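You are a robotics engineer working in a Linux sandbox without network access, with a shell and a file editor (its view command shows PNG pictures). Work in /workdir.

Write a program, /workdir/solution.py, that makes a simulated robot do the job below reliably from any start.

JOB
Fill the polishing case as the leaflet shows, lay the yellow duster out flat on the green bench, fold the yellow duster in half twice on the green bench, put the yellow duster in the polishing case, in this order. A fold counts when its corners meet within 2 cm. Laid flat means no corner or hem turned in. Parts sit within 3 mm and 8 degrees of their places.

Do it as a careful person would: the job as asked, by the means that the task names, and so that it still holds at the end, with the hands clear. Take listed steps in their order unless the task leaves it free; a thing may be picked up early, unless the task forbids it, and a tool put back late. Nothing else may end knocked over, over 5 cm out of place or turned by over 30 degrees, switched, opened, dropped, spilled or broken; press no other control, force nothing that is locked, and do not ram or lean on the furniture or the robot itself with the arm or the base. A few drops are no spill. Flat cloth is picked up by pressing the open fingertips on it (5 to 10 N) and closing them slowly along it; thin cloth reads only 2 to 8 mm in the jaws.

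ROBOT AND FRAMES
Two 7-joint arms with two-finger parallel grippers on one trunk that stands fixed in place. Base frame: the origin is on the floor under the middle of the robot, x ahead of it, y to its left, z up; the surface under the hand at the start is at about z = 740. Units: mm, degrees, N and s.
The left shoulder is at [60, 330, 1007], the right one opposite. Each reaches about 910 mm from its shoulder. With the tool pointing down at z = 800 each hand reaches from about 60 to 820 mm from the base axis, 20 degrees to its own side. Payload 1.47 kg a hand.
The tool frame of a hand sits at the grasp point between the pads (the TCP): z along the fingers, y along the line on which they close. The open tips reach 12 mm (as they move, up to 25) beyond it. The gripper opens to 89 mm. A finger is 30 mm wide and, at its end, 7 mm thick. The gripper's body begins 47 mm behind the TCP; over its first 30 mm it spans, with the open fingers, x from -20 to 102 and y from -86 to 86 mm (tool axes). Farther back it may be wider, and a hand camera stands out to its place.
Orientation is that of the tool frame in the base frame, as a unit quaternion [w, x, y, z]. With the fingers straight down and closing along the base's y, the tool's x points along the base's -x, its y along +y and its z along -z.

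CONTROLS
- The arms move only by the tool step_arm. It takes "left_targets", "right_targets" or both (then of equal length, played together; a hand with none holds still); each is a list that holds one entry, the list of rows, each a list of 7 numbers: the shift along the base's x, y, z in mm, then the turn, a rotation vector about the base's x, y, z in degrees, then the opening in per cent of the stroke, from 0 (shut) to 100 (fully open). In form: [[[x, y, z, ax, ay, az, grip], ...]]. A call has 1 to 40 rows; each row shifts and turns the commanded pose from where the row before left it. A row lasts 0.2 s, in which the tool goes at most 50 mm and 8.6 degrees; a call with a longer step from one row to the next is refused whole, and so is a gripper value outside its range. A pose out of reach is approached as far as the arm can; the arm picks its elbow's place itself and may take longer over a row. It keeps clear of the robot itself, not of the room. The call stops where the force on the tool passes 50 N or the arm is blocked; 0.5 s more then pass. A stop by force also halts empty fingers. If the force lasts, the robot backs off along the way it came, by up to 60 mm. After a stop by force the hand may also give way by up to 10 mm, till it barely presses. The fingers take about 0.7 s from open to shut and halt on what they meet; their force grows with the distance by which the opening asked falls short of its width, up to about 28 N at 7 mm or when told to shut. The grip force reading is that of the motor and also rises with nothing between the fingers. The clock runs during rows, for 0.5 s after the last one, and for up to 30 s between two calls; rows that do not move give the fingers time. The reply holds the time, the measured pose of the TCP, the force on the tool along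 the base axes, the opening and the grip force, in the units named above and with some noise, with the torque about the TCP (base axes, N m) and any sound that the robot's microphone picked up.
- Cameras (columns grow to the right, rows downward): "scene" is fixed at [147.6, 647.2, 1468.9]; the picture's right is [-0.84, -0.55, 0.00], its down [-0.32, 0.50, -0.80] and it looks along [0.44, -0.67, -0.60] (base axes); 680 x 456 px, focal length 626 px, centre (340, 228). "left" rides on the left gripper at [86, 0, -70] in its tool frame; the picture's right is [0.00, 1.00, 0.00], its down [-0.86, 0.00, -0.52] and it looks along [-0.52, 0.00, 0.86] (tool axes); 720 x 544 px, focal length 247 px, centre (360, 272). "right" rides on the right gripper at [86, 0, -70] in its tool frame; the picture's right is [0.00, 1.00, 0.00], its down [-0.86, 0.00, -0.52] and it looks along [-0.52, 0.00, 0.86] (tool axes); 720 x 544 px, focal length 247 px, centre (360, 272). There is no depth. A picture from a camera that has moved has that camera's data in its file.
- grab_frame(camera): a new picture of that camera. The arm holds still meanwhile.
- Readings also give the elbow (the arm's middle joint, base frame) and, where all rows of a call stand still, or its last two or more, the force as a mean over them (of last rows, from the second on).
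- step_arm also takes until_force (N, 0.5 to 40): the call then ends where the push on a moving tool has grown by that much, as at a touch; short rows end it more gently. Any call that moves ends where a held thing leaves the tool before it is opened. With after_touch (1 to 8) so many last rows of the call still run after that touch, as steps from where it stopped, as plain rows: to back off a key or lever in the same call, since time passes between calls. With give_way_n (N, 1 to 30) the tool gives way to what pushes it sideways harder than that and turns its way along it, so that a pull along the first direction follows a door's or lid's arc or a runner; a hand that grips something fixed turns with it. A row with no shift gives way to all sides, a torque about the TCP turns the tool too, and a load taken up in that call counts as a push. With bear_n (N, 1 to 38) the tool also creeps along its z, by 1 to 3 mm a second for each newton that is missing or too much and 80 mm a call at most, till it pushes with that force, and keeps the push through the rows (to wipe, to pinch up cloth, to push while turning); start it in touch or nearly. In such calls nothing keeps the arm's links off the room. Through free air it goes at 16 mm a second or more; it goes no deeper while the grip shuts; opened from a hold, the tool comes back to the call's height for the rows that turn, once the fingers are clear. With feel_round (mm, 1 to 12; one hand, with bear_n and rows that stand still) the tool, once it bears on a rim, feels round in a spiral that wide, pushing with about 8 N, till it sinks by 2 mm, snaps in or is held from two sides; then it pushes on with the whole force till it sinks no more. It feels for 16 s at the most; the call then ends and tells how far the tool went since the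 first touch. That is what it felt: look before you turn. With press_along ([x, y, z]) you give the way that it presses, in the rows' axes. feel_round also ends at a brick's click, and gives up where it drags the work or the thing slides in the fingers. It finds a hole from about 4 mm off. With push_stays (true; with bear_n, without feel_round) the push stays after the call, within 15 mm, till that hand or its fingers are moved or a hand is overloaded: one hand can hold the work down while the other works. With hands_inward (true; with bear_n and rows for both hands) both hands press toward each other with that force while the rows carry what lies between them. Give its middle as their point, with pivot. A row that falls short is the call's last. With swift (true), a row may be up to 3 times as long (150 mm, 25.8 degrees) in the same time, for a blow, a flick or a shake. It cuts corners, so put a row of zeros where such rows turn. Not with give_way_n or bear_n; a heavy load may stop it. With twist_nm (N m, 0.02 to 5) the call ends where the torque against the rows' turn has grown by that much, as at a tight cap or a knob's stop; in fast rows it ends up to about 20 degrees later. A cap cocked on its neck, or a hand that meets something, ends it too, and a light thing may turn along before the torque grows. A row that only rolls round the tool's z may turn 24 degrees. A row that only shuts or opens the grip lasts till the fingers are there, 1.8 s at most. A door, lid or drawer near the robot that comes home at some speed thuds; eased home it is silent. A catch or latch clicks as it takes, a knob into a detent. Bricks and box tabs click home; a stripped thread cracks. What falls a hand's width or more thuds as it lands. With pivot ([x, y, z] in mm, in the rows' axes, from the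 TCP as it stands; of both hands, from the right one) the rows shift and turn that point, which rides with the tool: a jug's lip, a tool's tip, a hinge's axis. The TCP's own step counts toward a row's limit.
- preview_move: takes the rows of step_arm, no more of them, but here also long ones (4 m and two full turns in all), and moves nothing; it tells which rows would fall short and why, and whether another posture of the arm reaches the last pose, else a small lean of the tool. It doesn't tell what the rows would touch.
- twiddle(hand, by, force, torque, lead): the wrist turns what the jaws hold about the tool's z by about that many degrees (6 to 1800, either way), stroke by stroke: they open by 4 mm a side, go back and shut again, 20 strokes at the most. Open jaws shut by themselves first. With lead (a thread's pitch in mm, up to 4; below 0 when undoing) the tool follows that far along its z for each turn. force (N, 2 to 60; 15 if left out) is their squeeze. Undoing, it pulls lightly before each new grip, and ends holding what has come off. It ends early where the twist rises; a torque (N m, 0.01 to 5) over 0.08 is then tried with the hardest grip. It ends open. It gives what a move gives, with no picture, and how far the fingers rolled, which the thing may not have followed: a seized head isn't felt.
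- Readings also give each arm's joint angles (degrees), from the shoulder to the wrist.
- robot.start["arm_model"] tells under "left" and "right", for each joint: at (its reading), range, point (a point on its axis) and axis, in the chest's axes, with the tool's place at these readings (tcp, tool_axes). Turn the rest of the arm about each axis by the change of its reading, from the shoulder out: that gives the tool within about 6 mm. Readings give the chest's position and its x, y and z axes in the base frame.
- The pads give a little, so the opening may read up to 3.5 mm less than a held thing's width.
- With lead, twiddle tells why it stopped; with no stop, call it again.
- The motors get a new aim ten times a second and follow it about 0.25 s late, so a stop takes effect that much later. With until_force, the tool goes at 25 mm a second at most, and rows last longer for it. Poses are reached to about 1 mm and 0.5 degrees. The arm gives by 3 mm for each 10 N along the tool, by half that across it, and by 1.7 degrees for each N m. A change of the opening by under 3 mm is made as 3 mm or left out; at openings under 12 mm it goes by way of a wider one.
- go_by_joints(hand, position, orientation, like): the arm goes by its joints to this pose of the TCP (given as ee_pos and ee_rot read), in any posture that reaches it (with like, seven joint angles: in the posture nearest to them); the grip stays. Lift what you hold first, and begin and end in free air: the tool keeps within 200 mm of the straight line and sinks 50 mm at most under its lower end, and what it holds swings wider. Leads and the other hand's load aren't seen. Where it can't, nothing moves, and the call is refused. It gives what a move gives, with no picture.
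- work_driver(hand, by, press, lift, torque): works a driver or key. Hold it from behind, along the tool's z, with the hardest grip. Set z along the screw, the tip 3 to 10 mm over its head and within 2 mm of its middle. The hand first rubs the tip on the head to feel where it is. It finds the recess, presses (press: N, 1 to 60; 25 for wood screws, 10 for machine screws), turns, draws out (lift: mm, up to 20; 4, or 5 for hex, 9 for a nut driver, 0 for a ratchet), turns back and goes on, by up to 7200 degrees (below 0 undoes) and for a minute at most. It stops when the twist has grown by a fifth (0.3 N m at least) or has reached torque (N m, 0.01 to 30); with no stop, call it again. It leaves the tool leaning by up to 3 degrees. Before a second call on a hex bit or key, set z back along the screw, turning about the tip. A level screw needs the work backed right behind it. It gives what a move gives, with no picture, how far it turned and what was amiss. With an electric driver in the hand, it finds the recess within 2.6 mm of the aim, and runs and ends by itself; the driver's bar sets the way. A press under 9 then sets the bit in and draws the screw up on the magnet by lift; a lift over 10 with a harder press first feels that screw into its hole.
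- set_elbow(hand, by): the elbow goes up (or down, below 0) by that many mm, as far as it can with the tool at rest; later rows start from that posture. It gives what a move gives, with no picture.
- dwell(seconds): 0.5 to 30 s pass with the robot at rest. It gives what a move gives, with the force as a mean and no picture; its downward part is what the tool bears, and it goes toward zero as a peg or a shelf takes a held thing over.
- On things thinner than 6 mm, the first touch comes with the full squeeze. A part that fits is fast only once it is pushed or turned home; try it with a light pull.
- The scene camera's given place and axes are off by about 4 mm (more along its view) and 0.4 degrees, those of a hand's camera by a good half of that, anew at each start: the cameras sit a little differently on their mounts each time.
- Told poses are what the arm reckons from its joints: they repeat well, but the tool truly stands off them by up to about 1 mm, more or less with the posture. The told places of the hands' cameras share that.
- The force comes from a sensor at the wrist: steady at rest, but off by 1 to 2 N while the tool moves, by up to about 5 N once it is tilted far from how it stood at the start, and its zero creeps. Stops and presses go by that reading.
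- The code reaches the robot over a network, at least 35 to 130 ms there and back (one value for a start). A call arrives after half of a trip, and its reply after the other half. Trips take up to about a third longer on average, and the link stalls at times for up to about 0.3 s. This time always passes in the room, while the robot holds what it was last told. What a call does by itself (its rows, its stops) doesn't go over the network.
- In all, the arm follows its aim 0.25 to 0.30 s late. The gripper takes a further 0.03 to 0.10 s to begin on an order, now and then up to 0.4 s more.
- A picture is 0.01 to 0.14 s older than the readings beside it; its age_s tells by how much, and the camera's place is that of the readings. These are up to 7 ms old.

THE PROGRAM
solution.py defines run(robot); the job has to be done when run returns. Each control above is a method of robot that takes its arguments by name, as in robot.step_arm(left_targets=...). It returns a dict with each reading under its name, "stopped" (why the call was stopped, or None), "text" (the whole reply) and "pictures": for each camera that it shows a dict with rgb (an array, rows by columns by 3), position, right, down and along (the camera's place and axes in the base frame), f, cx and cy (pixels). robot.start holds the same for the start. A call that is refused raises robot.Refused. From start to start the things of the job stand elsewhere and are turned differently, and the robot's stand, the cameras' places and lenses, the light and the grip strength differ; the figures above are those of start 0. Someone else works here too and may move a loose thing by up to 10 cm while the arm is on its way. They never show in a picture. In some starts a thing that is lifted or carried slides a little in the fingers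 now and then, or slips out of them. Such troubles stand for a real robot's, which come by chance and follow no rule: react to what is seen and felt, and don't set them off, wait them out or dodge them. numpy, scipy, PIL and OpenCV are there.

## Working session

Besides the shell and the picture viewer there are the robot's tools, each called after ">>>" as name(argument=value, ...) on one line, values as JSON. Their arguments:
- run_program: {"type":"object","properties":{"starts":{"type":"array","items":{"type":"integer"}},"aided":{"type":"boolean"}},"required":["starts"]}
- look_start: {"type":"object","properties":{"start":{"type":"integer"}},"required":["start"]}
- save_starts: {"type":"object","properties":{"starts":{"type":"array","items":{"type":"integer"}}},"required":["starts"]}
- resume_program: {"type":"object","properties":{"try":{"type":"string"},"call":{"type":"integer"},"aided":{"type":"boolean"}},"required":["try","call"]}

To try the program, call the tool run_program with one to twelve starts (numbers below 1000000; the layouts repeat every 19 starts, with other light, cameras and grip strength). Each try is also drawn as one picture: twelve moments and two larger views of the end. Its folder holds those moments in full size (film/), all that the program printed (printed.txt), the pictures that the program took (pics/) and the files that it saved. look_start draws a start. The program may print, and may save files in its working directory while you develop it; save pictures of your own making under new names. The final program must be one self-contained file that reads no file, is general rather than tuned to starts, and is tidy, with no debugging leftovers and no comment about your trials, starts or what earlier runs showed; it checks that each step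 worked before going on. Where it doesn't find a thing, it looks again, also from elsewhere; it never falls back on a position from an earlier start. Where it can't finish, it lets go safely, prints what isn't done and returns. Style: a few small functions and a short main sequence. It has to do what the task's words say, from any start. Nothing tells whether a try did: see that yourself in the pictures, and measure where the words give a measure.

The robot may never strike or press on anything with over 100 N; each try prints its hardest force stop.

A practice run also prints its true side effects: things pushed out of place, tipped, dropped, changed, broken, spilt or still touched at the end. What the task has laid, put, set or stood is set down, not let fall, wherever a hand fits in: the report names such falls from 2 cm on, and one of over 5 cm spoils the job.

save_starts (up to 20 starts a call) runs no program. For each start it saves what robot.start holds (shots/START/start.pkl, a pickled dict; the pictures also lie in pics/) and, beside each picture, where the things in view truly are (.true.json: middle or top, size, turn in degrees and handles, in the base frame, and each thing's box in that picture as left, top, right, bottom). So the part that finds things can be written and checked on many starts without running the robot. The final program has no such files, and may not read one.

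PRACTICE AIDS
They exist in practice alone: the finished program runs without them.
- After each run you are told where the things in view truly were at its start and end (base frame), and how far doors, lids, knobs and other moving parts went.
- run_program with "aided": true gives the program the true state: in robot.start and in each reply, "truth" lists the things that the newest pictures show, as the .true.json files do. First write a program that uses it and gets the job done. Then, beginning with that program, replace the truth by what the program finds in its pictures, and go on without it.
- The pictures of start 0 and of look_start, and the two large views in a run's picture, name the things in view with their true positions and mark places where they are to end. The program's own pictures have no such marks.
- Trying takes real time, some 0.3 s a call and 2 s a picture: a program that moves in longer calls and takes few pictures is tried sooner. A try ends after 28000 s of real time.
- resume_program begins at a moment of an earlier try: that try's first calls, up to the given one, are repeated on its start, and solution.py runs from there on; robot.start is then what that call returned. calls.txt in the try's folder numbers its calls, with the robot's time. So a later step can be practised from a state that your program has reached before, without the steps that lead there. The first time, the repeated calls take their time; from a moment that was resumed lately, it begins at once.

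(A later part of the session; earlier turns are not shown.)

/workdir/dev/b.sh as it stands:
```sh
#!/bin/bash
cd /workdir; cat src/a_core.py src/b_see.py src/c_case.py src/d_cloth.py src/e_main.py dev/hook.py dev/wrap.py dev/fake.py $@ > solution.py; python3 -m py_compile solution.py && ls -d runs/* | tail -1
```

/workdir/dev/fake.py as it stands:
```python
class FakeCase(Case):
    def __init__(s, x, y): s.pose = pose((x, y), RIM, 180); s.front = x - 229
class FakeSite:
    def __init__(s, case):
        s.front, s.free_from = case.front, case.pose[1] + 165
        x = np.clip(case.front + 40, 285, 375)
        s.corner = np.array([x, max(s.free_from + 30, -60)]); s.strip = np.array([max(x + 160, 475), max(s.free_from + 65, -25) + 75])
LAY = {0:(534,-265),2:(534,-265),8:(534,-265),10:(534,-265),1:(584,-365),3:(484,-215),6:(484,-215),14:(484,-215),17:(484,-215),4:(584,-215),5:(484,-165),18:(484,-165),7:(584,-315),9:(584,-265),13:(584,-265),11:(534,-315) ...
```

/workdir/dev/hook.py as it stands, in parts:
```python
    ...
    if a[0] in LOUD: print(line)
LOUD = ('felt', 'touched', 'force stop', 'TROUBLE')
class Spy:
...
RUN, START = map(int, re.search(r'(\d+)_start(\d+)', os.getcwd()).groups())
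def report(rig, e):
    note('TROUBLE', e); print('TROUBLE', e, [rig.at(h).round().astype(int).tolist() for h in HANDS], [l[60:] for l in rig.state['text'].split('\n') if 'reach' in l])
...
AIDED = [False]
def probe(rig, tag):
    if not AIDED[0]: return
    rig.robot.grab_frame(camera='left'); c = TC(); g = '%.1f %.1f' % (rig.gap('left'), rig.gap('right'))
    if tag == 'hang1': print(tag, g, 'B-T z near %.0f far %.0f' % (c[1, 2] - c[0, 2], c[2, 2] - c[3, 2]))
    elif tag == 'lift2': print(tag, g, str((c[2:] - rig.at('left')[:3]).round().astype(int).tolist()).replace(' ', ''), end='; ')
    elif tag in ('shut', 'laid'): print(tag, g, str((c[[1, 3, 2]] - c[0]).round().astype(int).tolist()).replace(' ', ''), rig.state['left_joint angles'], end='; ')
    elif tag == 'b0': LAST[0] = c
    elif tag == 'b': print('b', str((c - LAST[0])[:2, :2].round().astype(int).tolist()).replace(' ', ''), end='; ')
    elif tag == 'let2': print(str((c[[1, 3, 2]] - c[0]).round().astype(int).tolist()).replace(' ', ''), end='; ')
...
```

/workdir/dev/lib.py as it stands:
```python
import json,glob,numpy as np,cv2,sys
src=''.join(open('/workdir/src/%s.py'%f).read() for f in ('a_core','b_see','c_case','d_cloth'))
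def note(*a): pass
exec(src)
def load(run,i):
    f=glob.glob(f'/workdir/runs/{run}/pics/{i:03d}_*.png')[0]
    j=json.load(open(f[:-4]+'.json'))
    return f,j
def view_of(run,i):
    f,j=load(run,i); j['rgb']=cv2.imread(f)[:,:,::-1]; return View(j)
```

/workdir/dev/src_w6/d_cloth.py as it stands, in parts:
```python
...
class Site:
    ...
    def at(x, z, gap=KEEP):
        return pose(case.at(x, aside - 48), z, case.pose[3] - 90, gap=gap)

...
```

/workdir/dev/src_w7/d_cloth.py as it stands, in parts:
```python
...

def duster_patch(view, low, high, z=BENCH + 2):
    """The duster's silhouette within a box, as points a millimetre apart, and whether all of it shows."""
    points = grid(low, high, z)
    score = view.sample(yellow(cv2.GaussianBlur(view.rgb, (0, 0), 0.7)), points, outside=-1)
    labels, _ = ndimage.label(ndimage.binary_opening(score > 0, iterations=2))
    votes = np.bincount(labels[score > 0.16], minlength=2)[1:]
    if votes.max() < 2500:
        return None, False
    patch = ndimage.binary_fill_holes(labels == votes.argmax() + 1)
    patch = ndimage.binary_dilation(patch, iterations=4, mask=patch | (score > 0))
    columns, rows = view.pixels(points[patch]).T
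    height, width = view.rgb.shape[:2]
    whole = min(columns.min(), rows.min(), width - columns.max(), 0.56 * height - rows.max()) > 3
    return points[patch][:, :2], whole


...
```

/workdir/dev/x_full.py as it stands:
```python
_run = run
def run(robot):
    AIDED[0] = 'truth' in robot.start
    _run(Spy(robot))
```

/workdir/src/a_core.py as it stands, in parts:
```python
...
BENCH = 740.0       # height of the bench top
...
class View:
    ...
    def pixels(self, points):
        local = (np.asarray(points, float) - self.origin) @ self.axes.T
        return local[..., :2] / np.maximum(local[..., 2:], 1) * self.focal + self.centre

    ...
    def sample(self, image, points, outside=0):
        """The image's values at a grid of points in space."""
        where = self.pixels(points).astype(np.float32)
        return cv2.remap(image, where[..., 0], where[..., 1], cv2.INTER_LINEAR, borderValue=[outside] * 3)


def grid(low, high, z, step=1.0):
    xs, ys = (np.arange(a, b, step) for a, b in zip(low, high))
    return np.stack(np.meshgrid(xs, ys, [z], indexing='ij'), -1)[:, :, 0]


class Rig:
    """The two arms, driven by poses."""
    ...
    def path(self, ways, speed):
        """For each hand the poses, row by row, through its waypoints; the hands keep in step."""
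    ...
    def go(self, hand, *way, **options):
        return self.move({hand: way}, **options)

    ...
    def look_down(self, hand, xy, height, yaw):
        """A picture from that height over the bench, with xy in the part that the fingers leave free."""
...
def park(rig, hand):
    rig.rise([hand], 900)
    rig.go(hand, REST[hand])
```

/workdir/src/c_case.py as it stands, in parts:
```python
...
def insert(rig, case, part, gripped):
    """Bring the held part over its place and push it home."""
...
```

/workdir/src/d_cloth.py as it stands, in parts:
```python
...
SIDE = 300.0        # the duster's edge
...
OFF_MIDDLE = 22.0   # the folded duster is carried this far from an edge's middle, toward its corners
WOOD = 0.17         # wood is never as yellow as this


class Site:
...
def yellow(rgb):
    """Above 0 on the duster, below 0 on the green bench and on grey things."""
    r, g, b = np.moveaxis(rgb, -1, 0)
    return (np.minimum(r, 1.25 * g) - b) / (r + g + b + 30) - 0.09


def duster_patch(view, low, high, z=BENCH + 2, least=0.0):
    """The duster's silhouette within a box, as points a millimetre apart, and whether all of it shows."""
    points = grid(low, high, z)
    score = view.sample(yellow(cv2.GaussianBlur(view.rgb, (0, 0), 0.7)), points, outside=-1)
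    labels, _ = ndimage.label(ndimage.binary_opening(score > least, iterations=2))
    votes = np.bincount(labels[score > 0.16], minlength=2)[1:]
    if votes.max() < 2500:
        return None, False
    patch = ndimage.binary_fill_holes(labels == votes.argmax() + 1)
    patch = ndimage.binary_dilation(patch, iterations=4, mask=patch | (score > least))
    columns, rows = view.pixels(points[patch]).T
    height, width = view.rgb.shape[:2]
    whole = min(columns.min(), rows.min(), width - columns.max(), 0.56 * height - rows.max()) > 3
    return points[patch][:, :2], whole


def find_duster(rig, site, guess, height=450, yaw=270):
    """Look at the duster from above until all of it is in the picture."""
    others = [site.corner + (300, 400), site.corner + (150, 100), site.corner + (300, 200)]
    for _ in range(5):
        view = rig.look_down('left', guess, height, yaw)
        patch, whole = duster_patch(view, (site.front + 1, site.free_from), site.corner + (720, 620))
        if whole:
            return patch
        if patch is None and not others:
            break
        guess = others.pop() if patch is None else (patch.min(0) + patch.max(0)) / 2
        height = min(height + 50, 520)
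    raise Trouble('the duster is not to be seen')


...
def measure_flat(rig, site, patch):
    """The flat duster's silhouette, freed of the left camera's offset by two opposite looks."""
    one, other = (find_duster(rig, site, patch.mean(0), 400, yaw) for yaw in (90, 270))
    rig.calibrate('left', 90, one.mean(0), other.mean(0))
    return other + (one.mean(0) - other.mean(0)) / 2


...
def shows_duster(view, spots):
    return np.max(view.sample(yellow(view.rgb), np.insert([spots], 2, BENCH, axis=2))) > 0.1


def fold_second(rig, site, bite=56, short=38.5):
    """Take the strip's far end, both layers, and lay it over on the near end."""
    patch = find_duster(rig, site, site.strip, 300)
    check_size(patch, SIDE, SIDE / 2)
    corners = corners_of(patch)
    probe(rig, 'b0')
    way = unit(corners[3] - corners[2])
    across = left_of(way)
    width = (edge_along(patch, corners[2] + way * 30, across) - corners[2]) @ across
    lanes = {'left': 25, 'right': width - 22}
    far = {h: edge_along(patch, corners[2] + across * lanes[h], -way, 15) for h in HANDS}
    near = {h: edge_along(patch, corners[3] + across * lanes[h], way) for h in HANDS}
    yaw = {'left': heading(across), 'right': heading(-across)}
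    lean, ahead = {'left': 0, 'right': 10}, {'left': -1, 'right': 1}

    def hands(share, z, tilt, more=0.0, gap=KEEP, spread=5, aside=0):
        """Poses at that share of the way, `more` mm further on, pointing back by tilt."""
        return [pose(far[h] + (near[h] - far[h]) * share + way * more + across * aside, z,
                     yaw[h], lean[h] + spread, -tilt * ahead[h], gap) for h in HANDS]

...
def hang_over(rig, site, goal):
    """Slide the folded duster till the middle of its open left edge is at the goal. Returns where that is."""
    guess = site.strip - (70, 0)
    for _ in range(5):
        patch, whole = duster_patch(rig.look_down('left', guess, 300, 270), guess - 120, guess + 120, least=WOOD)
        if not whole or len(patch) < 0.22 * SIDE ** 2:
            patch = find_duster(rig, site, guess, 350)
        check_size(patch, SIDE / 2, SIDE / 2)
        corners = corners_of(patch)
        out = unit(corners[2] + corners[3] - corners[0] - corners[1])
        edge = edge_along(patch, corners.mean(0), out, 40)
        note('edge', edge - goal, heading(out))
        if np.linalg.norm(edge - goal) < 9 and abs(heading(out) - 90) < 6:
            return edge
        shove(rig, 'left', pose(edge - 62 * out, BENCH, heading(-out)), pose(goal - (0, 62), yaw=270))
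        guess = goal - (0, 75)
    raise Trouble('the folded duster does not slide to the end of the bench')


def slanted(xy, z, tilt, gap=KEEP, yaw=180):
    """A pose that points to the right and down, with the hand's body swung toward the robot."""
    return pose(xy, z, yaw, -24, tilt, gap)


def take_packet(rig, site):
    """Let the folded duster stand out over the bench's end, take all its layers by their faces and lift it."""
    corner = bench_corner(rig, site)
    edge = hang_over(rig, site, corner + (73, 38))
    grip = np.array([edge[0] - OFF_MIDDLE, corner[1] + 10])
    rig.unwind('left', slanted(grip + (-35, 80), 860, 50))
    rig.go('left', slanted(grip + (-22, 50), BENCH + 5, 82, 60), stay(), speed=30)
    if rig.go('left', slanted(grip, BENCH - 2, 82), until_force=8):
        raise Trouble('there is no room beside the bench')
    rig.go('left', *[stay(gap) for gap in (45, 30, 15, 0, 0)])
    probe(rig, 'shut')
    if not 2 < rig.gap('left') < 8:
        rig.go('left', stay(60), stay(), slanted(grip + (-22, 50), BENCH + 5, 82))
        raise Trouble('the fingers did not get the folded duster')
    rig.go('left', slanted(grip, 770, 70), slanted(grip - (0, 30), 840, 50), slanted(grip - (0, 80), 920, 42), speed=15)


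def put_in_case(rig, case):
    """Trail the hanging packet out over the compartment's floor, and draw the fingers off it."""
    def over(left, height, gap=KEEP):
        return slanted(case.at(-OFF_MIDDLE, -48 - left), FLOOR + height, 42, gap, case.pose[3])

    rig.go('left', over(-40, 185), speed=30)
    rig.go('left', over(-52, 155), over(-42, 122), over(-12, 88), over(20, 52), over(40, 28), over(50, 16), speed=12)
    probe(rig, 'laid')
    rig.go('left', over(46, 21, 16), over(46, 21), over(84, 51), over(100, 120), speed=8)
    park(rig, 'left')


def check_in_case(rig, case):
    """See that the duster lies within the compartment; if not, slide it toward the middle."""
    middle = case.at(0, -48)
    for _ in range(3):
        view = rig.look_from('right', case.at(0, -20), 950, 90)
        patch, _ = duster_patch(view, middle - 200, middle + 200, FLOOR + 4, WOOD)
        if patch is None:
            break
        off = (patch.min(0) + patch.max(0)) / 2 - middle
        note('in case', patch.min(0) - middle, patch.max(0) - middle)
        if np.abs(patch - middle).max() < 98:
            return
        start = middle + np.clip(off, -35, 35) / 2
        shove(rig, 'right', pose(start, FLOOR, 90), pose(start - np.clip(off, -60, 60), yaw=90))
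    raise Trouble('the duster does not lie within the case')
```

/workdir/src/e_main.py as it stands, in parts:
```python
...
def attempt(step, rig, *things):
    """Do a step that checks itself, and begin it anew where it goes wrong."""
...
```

>>> run_program(starts=[1], aided=true)

```text
start 1: the program ran to its end; ended at 236 s after 102 calls; force stops 0; side effects: none; picture: runs/166_start1/film.png
truly, at the start (base frame, mm): white compound bar middle [390.0, -189.0, 771.0], turned -172.0 degrees; red compound bar middle [431.0, -245.0, 783.0], turned -28.0 degrees; blue compound bar middle [379.0, -531.0, 771.0], turned -52.0 degrees; hard buffing wheel middle [423.0, -460.0, 762.0], turned -90.0 degrees; yellow duster middle [714.0, 233.0, 753.0], its own corners [[601.0, 157.0, 741.0], [819.0, 162.0, 741.0], [814.0, 319.0, 741.0], [613.0, 317.0, 741.0]], 40% lying open; green bench top [745.0, -292.0, 740.0], turned -90.0 degrees; polishing case top [584.0, -318.0, 758.0], turned -90.0 degrees; polishing case middle [584.0, -365.0, 779.0], turned -90.0 degrees; polishing board middle [542.0, -365.0, 746.0], turned -90.0 degrees
truly, at the end (base frame, mm): white compound bar middle [390.0, -189.0, 771.0], turned -172.0 degrees; red compound bar middle [431.0, -245.0, 783.0], turned -28.0 degrees; blue compound bar middle [379.0, -531.0, 771.0], turned -52.0 degrees; hard buffing wheel middle [423.0, -460.0, 762.0], turned -90.0 degrees; yellow duster middle [714.0, 233.0, 753.0], its own corners [[601.0, 157.0, 741.0], [819.0, 162.0, 741.0], [814.0, 319.0, 741.0], [613.0, 317.0, 741.0]], 40% lying open; green bench top [745.0, -292.0, 740.0], turned -90.0 degrees; polishing case top [584.0, -318.0, 758.0], turned -90.0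 degrees; polishing case middle [584.0, -365.0, 779.0], turned -90.0 degrees; polishing board middle [542.0, -365.0, 746.0], turned -90.0 degrees; red tape gun middle [744.0, 479.0, 769.0], turned 10.0 degrees; brown carton right bottom flap middle [613.0, 695.0, 744.0], turned to -0.0 degrees (shut 90.0, open 0.0)
truly, parts that move: brown carton right bottom flap turns from 90 (shut) to 0 (open) degrees: -0 at the start, -0 to -0 on the way, -0 at the end; brown carton back bottom flap turns from 90 (shut) to 0 (open) degrees: 0 at the start, 0 to 0 on the way, 0 at the end; brown carton right wall turns from 90 (shut) to 0 (open) degrees: 2 at the start, 2 to 2 on the way, 2 at the end; brown carton back wall turns from 90 (shut) to 0 (open) degrees: 178 at the start, 178 to 178 on the way, 178 at the end; brown carton front bottom flap turns from 90 (shut) to 0 (open) degrees: 0 at the start, 0 to 0 on the way, 0 at the end; brown carton left bottom flap turns from 90 (shut) to 0 (open) degrees: 0 at the start, 0 to 0 on the way, 0 at the end; brown carton right top flap turns from 90 (shut) to 0 (open) degrees: -0 at the start, -0 to -0 on the way, -0 at the end
(434, -265) [-52, 34, -26, 130, 43, 106, -91] 1135 [-53, -61, 89, 105, 95, 46, 17] [-48, -63, 97, 127, 121, 44, -10] [-1, 1, 0, 0, 0, 0]
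(484, -215) [-76, 36, 2, 118, 41, 101, -76] 1121 [-61, -80, 75, 110, 112, 70, 13] [-54, -86, 88, 132, 129, 69, -6] [0, -1, 1, 0, -1, 0]
(484, -165) [-86, 43, 12, 107, 36, 103, -69] 1095 [-60, -85, 70, 119, 115, 78, 9] [-54, -86, 86, 139, 130, 74, -11] [1, 0, 0, 0, 0, 0]
(534, -315) [-32, 33, -30, 133, 60, 105, -86] 1138 [36, 35, 24, 84, -30, 17, 84] [38, 33, 7, 110, -36, -12, 89] [0, -1, 2, -1, 0, 0]
(534, -265) [-70, 33, 5, 125, 48, 95, -75] 1133 [-72, -68, 89, 91, 102, 56, 15] [-67, -71, 97, 115, 122, 54, -10] [0, 1, 0, 0, 0, 0]
(534, -165) [-84, 45, 16, 104, 39, 100, -65] 1087 [-65, -69, 80, 111, 108, 66, 3] [-65, -73, 91, 130, 125, 67, -19] [0, 0, 0, 0, 0, 0]
(584, -365) [-16, 33, -34, 136, 72, 104, -84] 1140 [49, 51, 9, 56, -7, 26, 66] [38, 44, 13, 93, -6, -3, 59] [-1, -1, -3, 0, 0, 0]
(584, -315) [-29, 35, -27, 127, 66, 105, -81] 1129 [42, 40, 13, 75, -8, 19, 65] [29, 39, 19, 104, -8, -7, 57] [0, 0, -1, 0, 0, 0]
(584, -265) [-52, 36, -7, 120, 58, 100, -75] 1123 [-92, -44, 126, 82, 72, 33, 16] [-97, -40, 136, 103, 103, 26, -25] [0, 0, 1, 0, 0, 0]
(584, -215) [-61, 41, -2, 110, 53, 102, -71] 1103 [-86, -39, 119, 92, 78, 34, 7] [-93, -37, 128, 111, 108, 31, -32] [0, 0, 0, 0, 0, 0]
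```

```bash
cd /workdir && cat > dev/x_t.py <<'E'
def run(robot):
    rig = Rig(Spy(robot)); AIDED[0] = 'truth' in robot.start
    case = FakeCase(*LAY[START % 19]); site = FakeSite(case)
    try:
        park(rig, 'right')
        measure_flat(rig, site, find_duster(rig, site, site.strip - (70, 0), 300))
        attempt(take_packet, rig, site)
        put_in_case(rig, case)
        check_in_case(rig, case)
    except Trouble as e: report(rig, e)
E
sed -i "s/^LOUD = (/LOUD = ('edge', 'in case', /" dev/hook.py; dev/b.sh dev/x_t.py
```

```text
runs/166_start1
```

>>> resume_program(try="154_start61", call=242, aided=true)

```text
start 61: the program ran to its end; ended at 565 s after 131 calls; force stops 0; side effects: none; picture: runs/167_start61/film.png
truly, at the start (base frame, mm): white compound bar middle [398.0, -209.0, 783.0], turned -22.0 degrees; red compound bar middle [407.0, -101.0, 783.0], turned 65.0 degrees; blue compound bar middle [426.0, -266.0, 783.0], turned -4.0 degrees; hard buffing wheel middle [404.0, -334.0, 762.0], turned -163.0 degrees; yellow duster middle [707.0, 368.0, 753.0], its own corners [[590.0, 298.0, 741.0], [807.0, 291.0, 741.0], [812.0, 448.0, 741.0], [611.0, 457.0, 741.0]], 39% lying open; green bench top [745.0, -142.0, 740.0], turned -90.0 degrees; polishing case top [584.0, -168.0, 758.0], turned -90.0 degrees; polishing board middle [542.0, -215.0, 746.0], turned -90.0 degrees; polishing case middle [584.0, -215.0, 779.0], turned -90.0 degrees
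truly, at the end (base frame, mm): white compound bar middle [507.0, -311.0, 805.0], turned -91.0 degrees; red compound bar middle [548.0, -311.0, 805.0], turned 90.0 degrees; blue compound bar middle [587.0, -311.0, 805.0], turned -90.0 degrees; hard buffing wheel middle [645.0, -311.0, 784.0], turned -162.0 degrees; yellow duster middle [434.0, 470.0, 743.0], its own corners [[361.0, 538.0, 729.0], [370.0, 532.0, 728.0], [359.0, 537.0, 734.0], [357.0, 536.0, 730.0]], 28% lying open; green bench top [745.0, -142.0, 740.0], turned -90.0 degrees; polishing case top [584.0, -166.0, 758.0], turned -90.0 degrees; polishing case middle [584.0, -214.0, 779.0], turned -90.0 degrees
truly, parts that move: brown carton back bottom flap turns from 90 (shut) to 0 (open) degrees: 0 at the start, 0 to 0 on the way, 0 at the end
size [153.0, 153.0] 0.98 fold2 spread 15 B1,T2,B2-T1 [[9,-5,0],[-4,-1,5],[-1,-2,11]]
edge [16.3, -410.6] 93.81
size [186.0, 213.0] 1.08 fold2 spread 14 B1,T2,B2-T1 [[9,-6,-1],[-4,-2,1],[-2,-1,5]]
TROUBLE the duster measures 213 by 186 mm
size [162.0, 210.0] 1.04 fold2 spread 14 B1,T2,B2-T1 [[9,-6,-1],[-4,-2,1],[-2,-1,5]]
TROUBLE the duster measures 210 by 162 mm
size [154.0, 210.0] 1.04 fold2 spread 14 B1,T2,B2-T1 [[9,-6,-1],[-4,-2,1],[-2,-1,5]]
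TROUBLE the duster measures 210 by 154 mm
size [161.0, 210.0] 1.04 fold2 spread 14 B1,T2,B2-T1 [[9,-6,-1],[-4,-2,1],[-2,-1,5]]
TROUBLE the duster measures 210 by 161 mm
TROUBLE the duster measures 210 by 161 mm [[617, 397, 1145, 270, 0, 0, 89], [360, -520, 1000, 90, 0, 0, 89]] []
```

>>> resume_program(try="154_start73", call=257, aided=true)

```text
start 73: the program ran to its end; ended at 567 s after 133 calls; force stops 0; side effects: none; picture: runs/168_start73/film.png
truly, at the start (base frame, mm): white compound bar middle [254.0, -163.0, 783.0], turned -33.0 degrees; red compound bar middle [274.0, -208.0, 783.0], turned -90.0 degrees; blue compound bar middle [259.0, -423.0, 783.0], turned -118.0 degrees; hard buffing wheel middle [269.0, -290.0, 762.0], turned 18.0 degrees; yellow duster middle [614.0, 292.0, 753.0], its own corners [[521.0, 194.0, 741.0], [732.0, 246.0, 741.0], [694.0, 398.0, 741.0], [498.0, 352.0, 741.0]], 40% lying open; green bench top [595.0, -192.0, 740.0], turned -90.0 degrees; polishing case top [434.0, -217.0, 758.0], turned -90.0 degrees; polishing case middle [434.0, -265.0, 779.0], turned -90.0 degrees; polishing board middle [392.0, -265.0, 746.0], turned -90.0 degrees; polishing leaflet middle [685.0, -280.0, 873.0], turned -97.0 degrees
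truly, at the end (base frame, mm): white compound bar middle [357.0, -361.0, 805.0], turned -90.0 degrees; red compound bar middle [398.0, -361.0, 805.0], turned -90.0 degrees; blue compound bar middle [438.0, -362.0, 805.0], turned -90.0 degrees; hard buffing wheel middle [495.0, -362.0, 784.0], turned 8.0 degrees; yellow duster middle [283.0, 422.0, 742.0], its own corners [[210.0, 489.0, 723.0], [221.0, 484.0, 726.0], [210.0, 490.0, 732.0], [207.0, 486.0, 725.0]], 29% lying open; green bench top [595.0, -192.0, 740.0], turned -90.0 degrees; polishing case top [434.0, -216.0, 758.0], turned -90.0 degrees; polishing case middle [434.0, -264.0, 779.0], turned -90.0 degrees; polishing board middle [392.0, -265.0, 746.0], turned -90.0 degrees; polishing leaflet middle [685.0, -280.0, 873.0], turned -97.0 degrees
size [153.0, 155.0] 1.01 fold2 spread 14 B1,T2,B2-T1 [[10,-6,0],[-4,-3,0],[-1,-2,6]]
edge [103.8, -404.5] 94.11
size [217.0, 294.0] 1.47 fold2 spread 14 B1,T2,B2-T1 [[11,-5,3],[-3,-3,2],[0,1,9]]
TROUBLE the duster measures 294 by 217 mm
size [217.0, 787.0] 3.44 fold2 spread 14 B1,T2,B2-T1 [[11,-5,3],[-3,-3,2],[0,1,9]]
TROUBLE the duster measures 787 by 217 mm
size [216.0, 789.0] 3.44 fold2 spread 14 B1,T2,B2-T1 [[11,-5,3],[-3,-3,2],[0,1,9]]
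TROUBLE the duster measures 789 by 216 mm
size [217.0, 291.0] 1.49 fold2 spread 14 B1,T2,B2-T1 [[11,-5,3],[-3,-3,2],[0,1,9]]
TROUBLE the duster measures 291 by 217 mm
TROUBLE the duster measures 291 by 217 mm [[584, 363, 1146, 270, 0, 0, 89], [360, -520, 1000, 90, 0, 0, 89]] []
```

```bash
cd /workdir && cat > dev/e26.py <<'E'
exec(open('/workdir/dev/lib.py').read())
import os
ims=[]
for run,c in (('167_start61',(431,470)),('168_start73',(283,420))):
    fs=[f for f in sorted(glob.glob(f'runs/{run}/pics/*_left.json'))[1:]]
    for f in fs:
        j=json.load(open(f)); o=np.array(j['position'])
        if abs(o[2]-1040)<2 and abs(o[1]-c[1]-66)<25: break
    v=view_of(run,int(os.path.basename(f)[:3])); c=np.array(c)
    p,w=duster_patch(v,c-120,c+120,least=WOOD); print(f,w,len(p),p.min(0),p.max(0),v.pixels(np.insert(p,2,742,axis=1)).max(0))
    g=grid(c-130,c+130,742,0.7); s=v.sample(yellow(cv2.GaussianBlur(v.rgb,(0,0),.7)),g)
    ims+= [v.sample(v.rgb,g)[::-1,::-1,::-1], np.dstack([(s>0)*255,(s>0.12)*255,(s>0.17)*255])[::-1,::-1]]
cv2.imwrite('dev/a.png',np.hstack(ims).astype(np.uint8))
E
python3 dev/e26.py
```

```text
runs/167_start61/pics/316_left.json True 13997 [355. 391.] [506. 515.] [418.14803119 246.72387754]
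runs/168_start73/pics/324_left.json True 16198 [199. 342.] [355. 492.] [423.0333946  248.34273733]
```

View /workdir/dev/a.png

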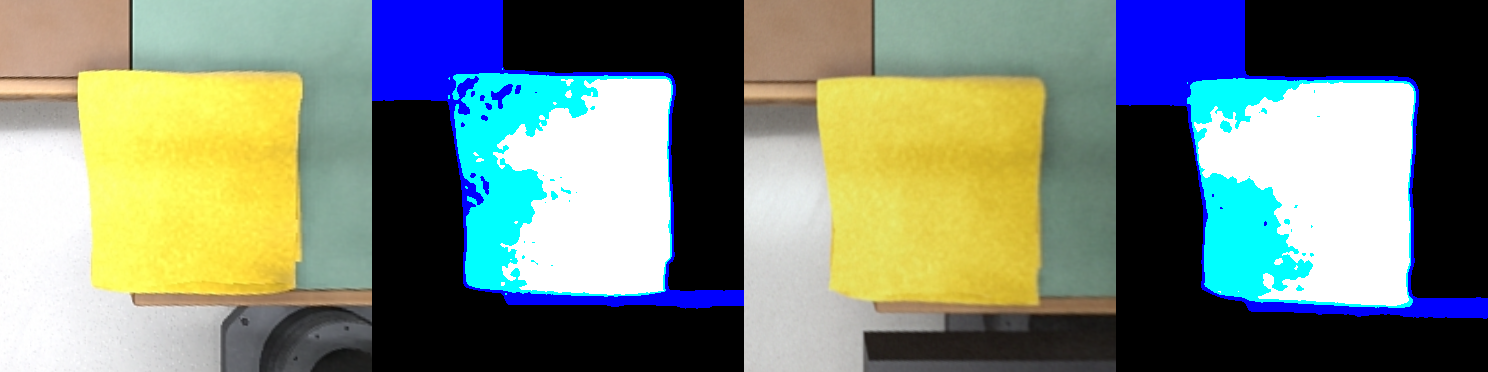

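```bash
cd /workdir && cat > dev/e27.py <<'E'
exec(open('/workdir/dev/lib.py').read())
exec('LAY = '+open('/workdir/dev/fake.py').read().split('LAY = ')[1])
import os
np.set_printoptions(precision=3,suppress=True,linewidth=170)
def y2(rgb,k=1):
    r, g, b = np.moveaxis(rgb, -1, 0)
    return (np.minimum(r, g-k*(r-g)) - b) / (r + g + b + 30) - 0.09
for d in sorted(glob.glob('runs/*_start*')):
    n,s=map(int,os.path.basename(d).split('_start'))
    if n not in (146,154,157): continue
    D=[];W=[]
    cx,cy=LAY[s%19]
    for f in sorted(glob.glob(d+'/pics/*_left.json'))[1:]:
        j=json.load(open(f))
        if j['position'][2]<1030: continue
        v=view_of(os.path.basename(d),int(os.path.basename(f)[:3])); im=cv2.GaussianBlur(v.rgb,(0,0),.7)
        p,w=duster_patch(v,(cx-220,cy+165),(cx+500,cy+700))
        if not w: continue
        m=np.zeros(im.shape[:2],np.uint8); px=v.pixels(np.insert(p,2,742,axis=1)).round().astype(int); m[px[:,1],px[:,0]]=1
        m=cv2.erode(m,np.ones((7,7)))>0
        if m.sum()<500: continue
        D.append(np.percentile(y2(im)[m],(0.5,10,50)))
    for f in sorted(glob.glob(d+'/pics/*_right.json'))[1:12]:
        v=view_of(os.path.basename(d),int(os.path.basename(f)[:3])); im=cv2.GaussianBlur(v.rgb,(0,0),.7)
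        W.append(np.percentile(v.sample(y2(im),grid((cx-235,cy-160),(cx+104,cy+160),760,2),outside=-1),(90,99,99.9)))
    if D: print(s,np.min(D,0),np.max(W,0))
E
python3 dev/e27.py
```

```text
57 [-0.005  0.031  0.093] [-0.064 -0.047 -0.03 ]
58 [0.015 0.045 0.097] [-0.061 -0.052 -0.021]
59 [0.014 0.049 0.108] [-0.065 -0.055 -0.032]
60 [-0.013  0.036  0.1  ] [-0.062 -0.038 -0.027]
61 [0.007 0.045 0.104] [-0.064 -0.054 -0.026]
62 [0.007 0.043 0.1  ] [-0.067 -0.057 -0.042]
61 [0.008 0.045 0.104] [-0.065 -0.054 -0.025]
65 [0.007 0.047 0.105] [-0.061 -0.047 -0.024]
70 [0.001 0.033 0.088] [-0.064 -0.032 -0.02 ]
73 [-0.003  0.039  0.092] [-0.059 -0.036 -0.022]
74 [0.009 0.044 0.097] [-0.061 -0.055 -0.044]
193 [-0.01   0.038  0.096] [-0.065 -0.039 -0.027]
195 [0.011 0.047 0.102] [-0.065 -0.051 -0.04 ]
199 [0.016 0.049 0.103] [-0.06  -0.053 -0.036]
200 [0.015 0.05  0.107] [-0.061 -0.05  -0.032]
```

```bash
cd /workdir && sed -i 's/k=1)/k=0.7)/' dev/e27.py && python3 dev/e27.py | awk 'NR%2==1' && python3 - <<'E'
s=open('src/d_cloth.py').read()
s=s.replace('''    """Above 0 on the duster, below 0 on the green bench and on grey things."""''','''    """Above 0 on the duster; below 0 on the green bench, on wood and on grey things."""''')
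s=s.replace("np.minimum(r, 1.25 * g) - b)","np.minimum(r, 1.7 * g - 0.7 * r) - b)")
s=s.replace("z=BENCH + 2, least=0.0):","z=BENCH + 2):").replace("score > least","score > 0").replace("labels[score > 0.16]","labels[score > 0.06]")
s=s.replace("WOOD = 0.17         # wood is never as yellow as this\n","").replace("FLOOR + 4, WOOD)","FLOOR + 4)")
s=s.replace('''        patch, whole = duster_patch(rig.look_down('left', guess, 300, 270), guess - 120, guess + 120, least=WOOD)
        if not whole or len(patch) < 0.22 * SIDE ** 2:
            patch = find_duster(rig, site, guess, 350)
''','''        patch = find_duster(rig, site, guess, 300)
''')
s=s.replace("(site.front + 1, site.free_from)","(site.front - 25, site.free_from)")
s=s.replace("BENCH, axis=2))) > 0.1","BENCH, axis=2))) > 0.04")
open('src/d_cloth.py','w').write(s)
E
python3 dev/e26.py 2>&1 | tail -1; sed -i 's/,least=WOOD//; s/s>0.12/s>0.03/; s/s>0.17/s>0.06/' dev/e26.py; python3 dev/e26.py; dev/b.sh dev/x_t.py
```

```text
57 [0.016 0.055 0.116] [-0.049 -0.038 -0.001]
59 [0.032 0.068 0.129] [-0.052 -0.041 -0.003]
61 [0.023 0.062 0.124] [-0.05  -0.042  0.001]
61 [0.024 0.062 0.124] [-0.051 -0.042  0.004]
70 [0.024 0.057 0.114] [-0.05  -0.029  0.002]
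74 [0.027 0.063 0.119] [-0.047 -0.04  -0.027]
195 [0.024 0.065 0.122] [-0.051 -0.04  -0.013]
200 [0.03  0.067 0.126] [-0.048 -0.039 -0.005]
NameError: name 'WOOD' is not defined
runs/167_start61/pics/316_left.json True 23405 [354. 388.] [513. 546.] [435.96065503 248.74522211]
runs/168_start73/pics/324_left.json True 24055 [199. 338.] [361. 500.] [436.23835792 251.0260574 ]
runs/168_start73
```

>>> resume_program(try="154_start61", call=242, aided=true)

```text
start 61: the program ran to its end; ended at 499 s after 45 calls; force stops 0; side effects: none; picture: runs/169_start61/film.png
truly, at the start (base frame, mm): white compound bar middle [398.0, -209.0, 783.0], turned -22.0 degrees; red compound bar middle [407.0, -101.0, 783.0], turned 65.0 degrees; blue compound bar middle [426.0, -266.0, 783.0], turned -4.0 degrees; hard buffing wheel middle [404.0, -334.0, 762.0], turned -163.0 degrees; yellow duster middle [707.0, 368.0, 753.0], its own corners [[590.0, 298.0, 741.0], [807.0, 291.0, 741.0], [812.0, 448.0, 741.0], [611.0, 457.0, 741.0]], 39% lying open; green bench top [745.0, -142.0, 740.0], turned -90.0 degrees; polishing case top [584.0, -168.0, 758.0], turned -90.0 degrees; polishing board middle [542.0, -215.0, 746.0], turned -90.0 degrees; polishing case middle [584.0, -215.0, 779.0], turned -90.0 degrees
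truly, at the end (base frame, mm): white compound bar middle [507.0, -311.0, 805.0], turned -91.0 degrees; red compound bar middle [548.0, -311.0, 805.0], turned 90.0 degrees; blue compound bar middle [587.0, -311.0, 805.0], turned -90.0 degrees; hard buffing wheel middle [645.0, -311.0, 784.0], turned -162.0 degrees; yellow duster middle [578.0, -159.0, 762.0], its own corners [[508.0, -83.0, 759.0], [518.0, -85.0, 759.0], [506.0, -91.0, 762.0], [503.0, -88.0, 759.0]], 28% lying open; green bench top [745.0, -142.0, 740.0], turned -90.0 degrees; polishing case top [584.0, -166.0, 758.0], turned -90.0 degrees; polishing case middle [584.0, -214.0, 779.0], turned -90.0 degrees; polishing board middle [542.0, -215.0, 746.0], turned -90.0 degrees; polishing leaflet middle [857.0, -187.0, 873.0], turned -88.0 degrees
truly, parts that move: brown carton back bottom flap turns from 90 (shut) to 0 (open) degrees: 0 at the start, 0 to 0 on the way, 0 at the end; brown carton back wall turns from 90 (shut) to 0 (open) degrees: 178 at the start, 178 to 178 on the way, 178 at the end
size [158.0, 159.0] 1.05 fold2 spread 15 B1,T2,B2-T1 [[9,-5,0],[-4,-1,5],[-1,-2,11]]
edge [16.2, -407.9] 94.25
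size [159.0, 159.0] 1.04 fold2 spread 14 B1,T2,B2-T1 [[9,-6,-1],[-4,-1,1],[-2,-1,4]]
edge [4.7, -0.5] 87.86
shut 3.5 89.0 [[10,-4,-2],[-3,1,2],[-2,0,7]] [-60.7, 54.9, -0.2, 102.5, 52.9, 96.9, -75.4]; laid 3.2 89.0 [[10,-2,-5],[-5,-3,4],[-3,-7,6]] [3.5, 49.2, 43.3, 117.6, 18.1, -22.5, 12.5]; in case [-87.0, -71.0] [74.0, 92.0]
case spread 15 B1,T2,B2-T1 [[10,-2,0],[-5,-5,0],[-2,-8,3]]
```

>>> resume_program(try="154_start73", call=257, aided=true)

```text
start 73: the program ran to its end; ended at 468 s after 32 calls; force stops 0; side effects: lk duster is still touched; picture: runs/170_start73/film.png
truly, at the start (base frame, mm): white compound bar middle [254.0, -163.0, 783.0], turned -33.0 degrees; red compound bar middle [274.0, -208.0, 783.0], turned -90.0 degrees; blue compound bar middle [259.0, -423.0, 783.0], turned -118.0 degrees; hard buffing wheel middle [269.0, -290.0, 762.0], turned 18.0 degrees; yellow duster middle [614.0, 292.0, 753.0], its own corners [[521.0, 194.0, 741.0], [732.0, 246.0, 741.0], [694.0, 398.0, 741.0], [498.0, 352.0, 741.0]], 40% lying open; green bench top [595.0, -192.0, 740.0], turned -90.0 degrees; polishing case top [434.0, -217.0, 758.0], turned -90.0 degrees; polishing case middle [434.0, -265.0, 779.0], turned -90.0 degrees; polishing board middle [392.0, -265.0, 746.0], turned -90.0 degrees; polishing leaflet middle [685.0, -280.0, 873.0], turned -97.0 degrees
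truly, at the end (base frame, mm): white compound bar middle [357.0, -361.0, 805.0], turned -90.0 degrees; red compound bar middle [398.0, -361.0, 805.0], turned -90.0 degrees; blue compound bar middle [438.0, -362.0, 805.0], turned -90.0 degrees; hard buffing wheel middle [495.0, -362.0, 784.0], turned 8.0 degrees; yellow duster middle [309.0, 242.0, 875.0], its own corners [[245.0, 267.0, 940.0], [255.0, 263.0, 934.0], [245.0, 262.0, 943.0], [241.0, 266.0, 940.0]], 14% lying open; polishing case top [434.0, -216.0, 758.0], turned -90.0 degrees; polishing case middle [434.0, -264.0, 779.0], turned -90.0 degrees; polishing board middle [392.0, -265.0, 746.0], turned -90.0 degrees; polishing leaflet middle [685.0, -280.0, 873.0], turned -97.0 degrees
size [161.0, 162.0] 1.1 fold2 spread 14 B1,T2,B2-T1 [[10,-6,0],[-4,-3,0],[-1,-2,6]]
edge [102.3, -401.7] 94.72
size [160.0, 161.0] 1.07 fold2 spread 14 B1,T2,B2-T1 [[10,-4,3],[-4,-2,1],[-1,2,8]]
edge [3.5, 0.1] 89.81
shut 3.7 88.7 [[11,-7,-2],[-4,0,0],[-1,-1,4]] [-69.7, 46.9, -6.6, 123.2, 40.5, 94.4, -90.1]; TROUBLE the left hand did not get there: out of reach
TROUBLE the left hand did not get there: out of reach [[296, 251, 923, 180, -24, 41, 0], [360, -520, 1000, 90, 0, 0, 89]] ['w 6 (row 6: joint 2, 4 at its end (1 is at the shoulder); short by 30.0 mm and 0.0 degrees)']
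```

```bash
cd /workdir && python3 - <<'E'
s=open('src/d_cloth.py').read()
s=s.replace('''slanted(grip - (0, 30), 840, 50), slanted(grip - (0, 80), 920, 42), speed=15)
''','''slanted(grip + (5, -20), 840, 50), slanted(grip + (40, -45), 920, 42), speed=15)
    rig.go('left', slanted((480, min(grip[1] - 100, 300)), 920, 42), speed=30)      # wide of the shoulder
''')
s=s.replace("case.at(-OFF_MIDDLE, -48 - left)","case.at(5 - OFF_MIDDLE, -48 - left)")
s=s.replace("over(-52, 155), over(-42, 122), over(-12, 88), over(20, 52), over(40, 28), over(50, 16)","over(-54, 155), over(-46, 122), over(-16, 88), over(15, 52), over(35, 28), over(45, 16)")
s=s.replace("over(46, 21, 16), over(46, 21), over(84, 51), over(100, 120)","over(41, 21, 16), over(41, 21), over(79, 51), over(95, 120)")
open('src/d_cloth.py','w').write(s)
E
dev/b.sh dev/x_t.py
```

```text
runs/170_start73
```

>>> resume_program(try="154_start73", call=257, aided=true)

```text
start 73: the program ran to its end; ended at 490 s after 42 calls; force stops 0; side effects: none; picture: runs/171_start73/film.png
truly, at the start (base frame, mm): white compound bar middle [254.0, -163.0, 783.0], turned -33.0 degrees; red compound bar middle [274.0, -208.0, 783.0], turned -90.0 degrees; blue compound bar middle [259.0, -423.0, 783.0], turned -118.0 degrees; hard buffing wheel middle [269.0, -290.0, 762.0], turned 18.0 degrees; yellow duster middle [614.0, 292.0, 753.0], its own corners [[521.0, 194.0, 741.0], [732.0, 246.0, 741.0], [694.0, 398.0, 741.0], [498.0, 352.0, 741.0]], 40% lying open; green bench top [595.0, -192.0, 740.0], turned -90.0 degrees; polishing case top [434.0, -217.0, 758.0], turned -90.0 degrees; polishing case middle [434.0, -265.0, 779.0], turned -90.0 degrees; polishing board middle [392.0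, -265.0, 746.0], turned -90.0 degrees; polishing leaflet middle [685.0, -280.0, 873.0], turned -97.0 degrees
truly, at the end (base frame, mm): white compound bar middle [357.0, -361.0, 805.0], turned -90.0 degrees; red compound bar middle [398.0, -361.0, 805.0], turned -90.0 degrees; blue compound bar middle [438.0, -362.0, 805.0], turned -90.0 degrees; hard buffing wheel middle [495.0, -362.0, 784.0], turned 8.0 degrees; yellow duster middle [434.0, -213.0, 762.0], its own corners [[365.0, -136.0, 759.0], [376.0, -139.0, 759.0], [363.0, -146.0, 765.0], [358.0, -145.0, 759.0]], 28% lying open; green bench top [595.0, -192.0, 740.0], turned -90.0 degrees; polishing case top [434.0, -216.0, 758.0], turned -90.0 degrees; polishing case middle [434.0, -264.0, 779.0], turned -90.0 degrees; polishing board middle [392.0, -265.0, 746.0], turned -90.0 degrees; polishing leaflet middle [685.0, -280.0, 873.0], turned -97.0 degrees; red tape gun middle [594.0, 579.0, 769.0], turned 10.0 degrees
size [160.0, 162.0] 1.09 fold2 spread 14 B1,T2,B2-T1 [[10,-6,0],[-4,-3,0],[-1,-2,6]]
edge [103.3, -400.8] 94.72
size [160.0, 161.0] 1.07 fold2 spread 14 B1,T2,B2-T1 [[11,-5,3],[-3,-3,1],[0,1,8]]
edge [3.6, 0.8] 88.87
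shut 3.7 88.7 [[11,-6,-2],[-4,-1,0],[-1,-1,5]] [-70.0, 46.7, -6.3, 123.6, 40.5, 94.1, -90.2]; laid 3.1 88.7 [[10,-4,-4],[-5,-2,-3],[-1,-6,4]] [-64.8, -52.0, 120.2, 120.2, 136.1, 30.2, -34.5]; in case [-80.0, -74.0] [76.0, 85.0]
case spread 19 B1,T2,B2-T1 [[11,-3,0],[-7,-9,0],[-2,-10,6]]
```

```bash
cd /workdir && for f in runs/15[34]_*/printed.txt; do echo $f $(grep -h "fold1 \|fold2 " $f | sed 's/.*fold/fold/' | tr '\n' ' '); done | cut -c1-220
```

```text
runs/153_start62/printed.txt fold1 bottom-top near (10, -4) far (16, -2) len 294 fold1 bottom-top near (10, -2) far (3, 5) len 301 fold2 spread 32 B1,T2,B2-T1 [[10,-3,0],[-22,-3,2],[-17,-3,7]]
runs/153_start63/printed.txt fold1 bottom-top near (6, -7) far (7, -7) len 300 fold2 spread 19 B1,T2,B2-T1 [[8,-5,0],[-10,1,4],[-2,-5,4]]
runs/153_start64/printed.txt fold1 bottom-top near (5, -7) far (6, -2) len 302 fold2 spread 18 B1,T2,B2-T1 [[8,-5,-1],[-9,1,1],[-5,0,2]]
runs/153_start65/printed.txt
runs/153_start69/printed.txt fold1 bottom-top near (7, -6) far (7, -4) len 301 fold2 spread 12 B1,T2,B2-T1 [[9,-5,-1],[-2,-1,3],[3,-2,3]]
runs/153_start73/printed.txt
runs/154_start61/printed.txt fold1 bottom-top near (8, -6) far (8, -3) len 303 fold2 spread 15 B1,T2,B2-T1 [[9,-5,0],[-4,-1,5],[-1,-2,11]]
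runs/154_start65/printed.txt fold1 bottom-top near (7, -5) far (8, -4) len 301 fold2 spread 15 B1,T2,B2-T1 [[9,-3,0],[-4,4,3],[-1,0,4]]
runs/154_start70/printed.txt fold1 bottom-top near (7, -6) far (5, -4) len 303 fold2 spread 13 B1,T2,B2-T1 [[8,-3,0],[-4,-3,4],[1,-7,4]]
runs/154_start73/printed.txt fold1 bottom-top near (9, -7) far (9, -5) len 300 fold2 spread 14 B1,T2,B2-T1 [[10,-6,0],[-4,-3,0],[-1,-2,6]]
runs/154_start74/printed.txt fold1 bottom-top near (9, -6) far (10, -1) len 301 fold2 spread 17 B1,T2,B2-T1 [[10,-10,-1],[2,-8,1],[13,-9,5]]
runs/154_start75/printed.txt
```

```bash
cd /workdir && sed -i "s/bite=56, short=38.5/bite=56, short=42/; s/corners\[3\] + across \* lanes\[h\], way)/corners[3] + across * (lanes[h] - 3), way)/" src/d_cloth.py && sed -i "s/^LOUD = ('edge', 'in case', /LOUD = (/; s/, rig.state\['left_joint angles'\], end='; ')/, end='; ')/" dev/hook.py && dev/b.sh dev/x_full.py
```

```text
runs/171_start73
```

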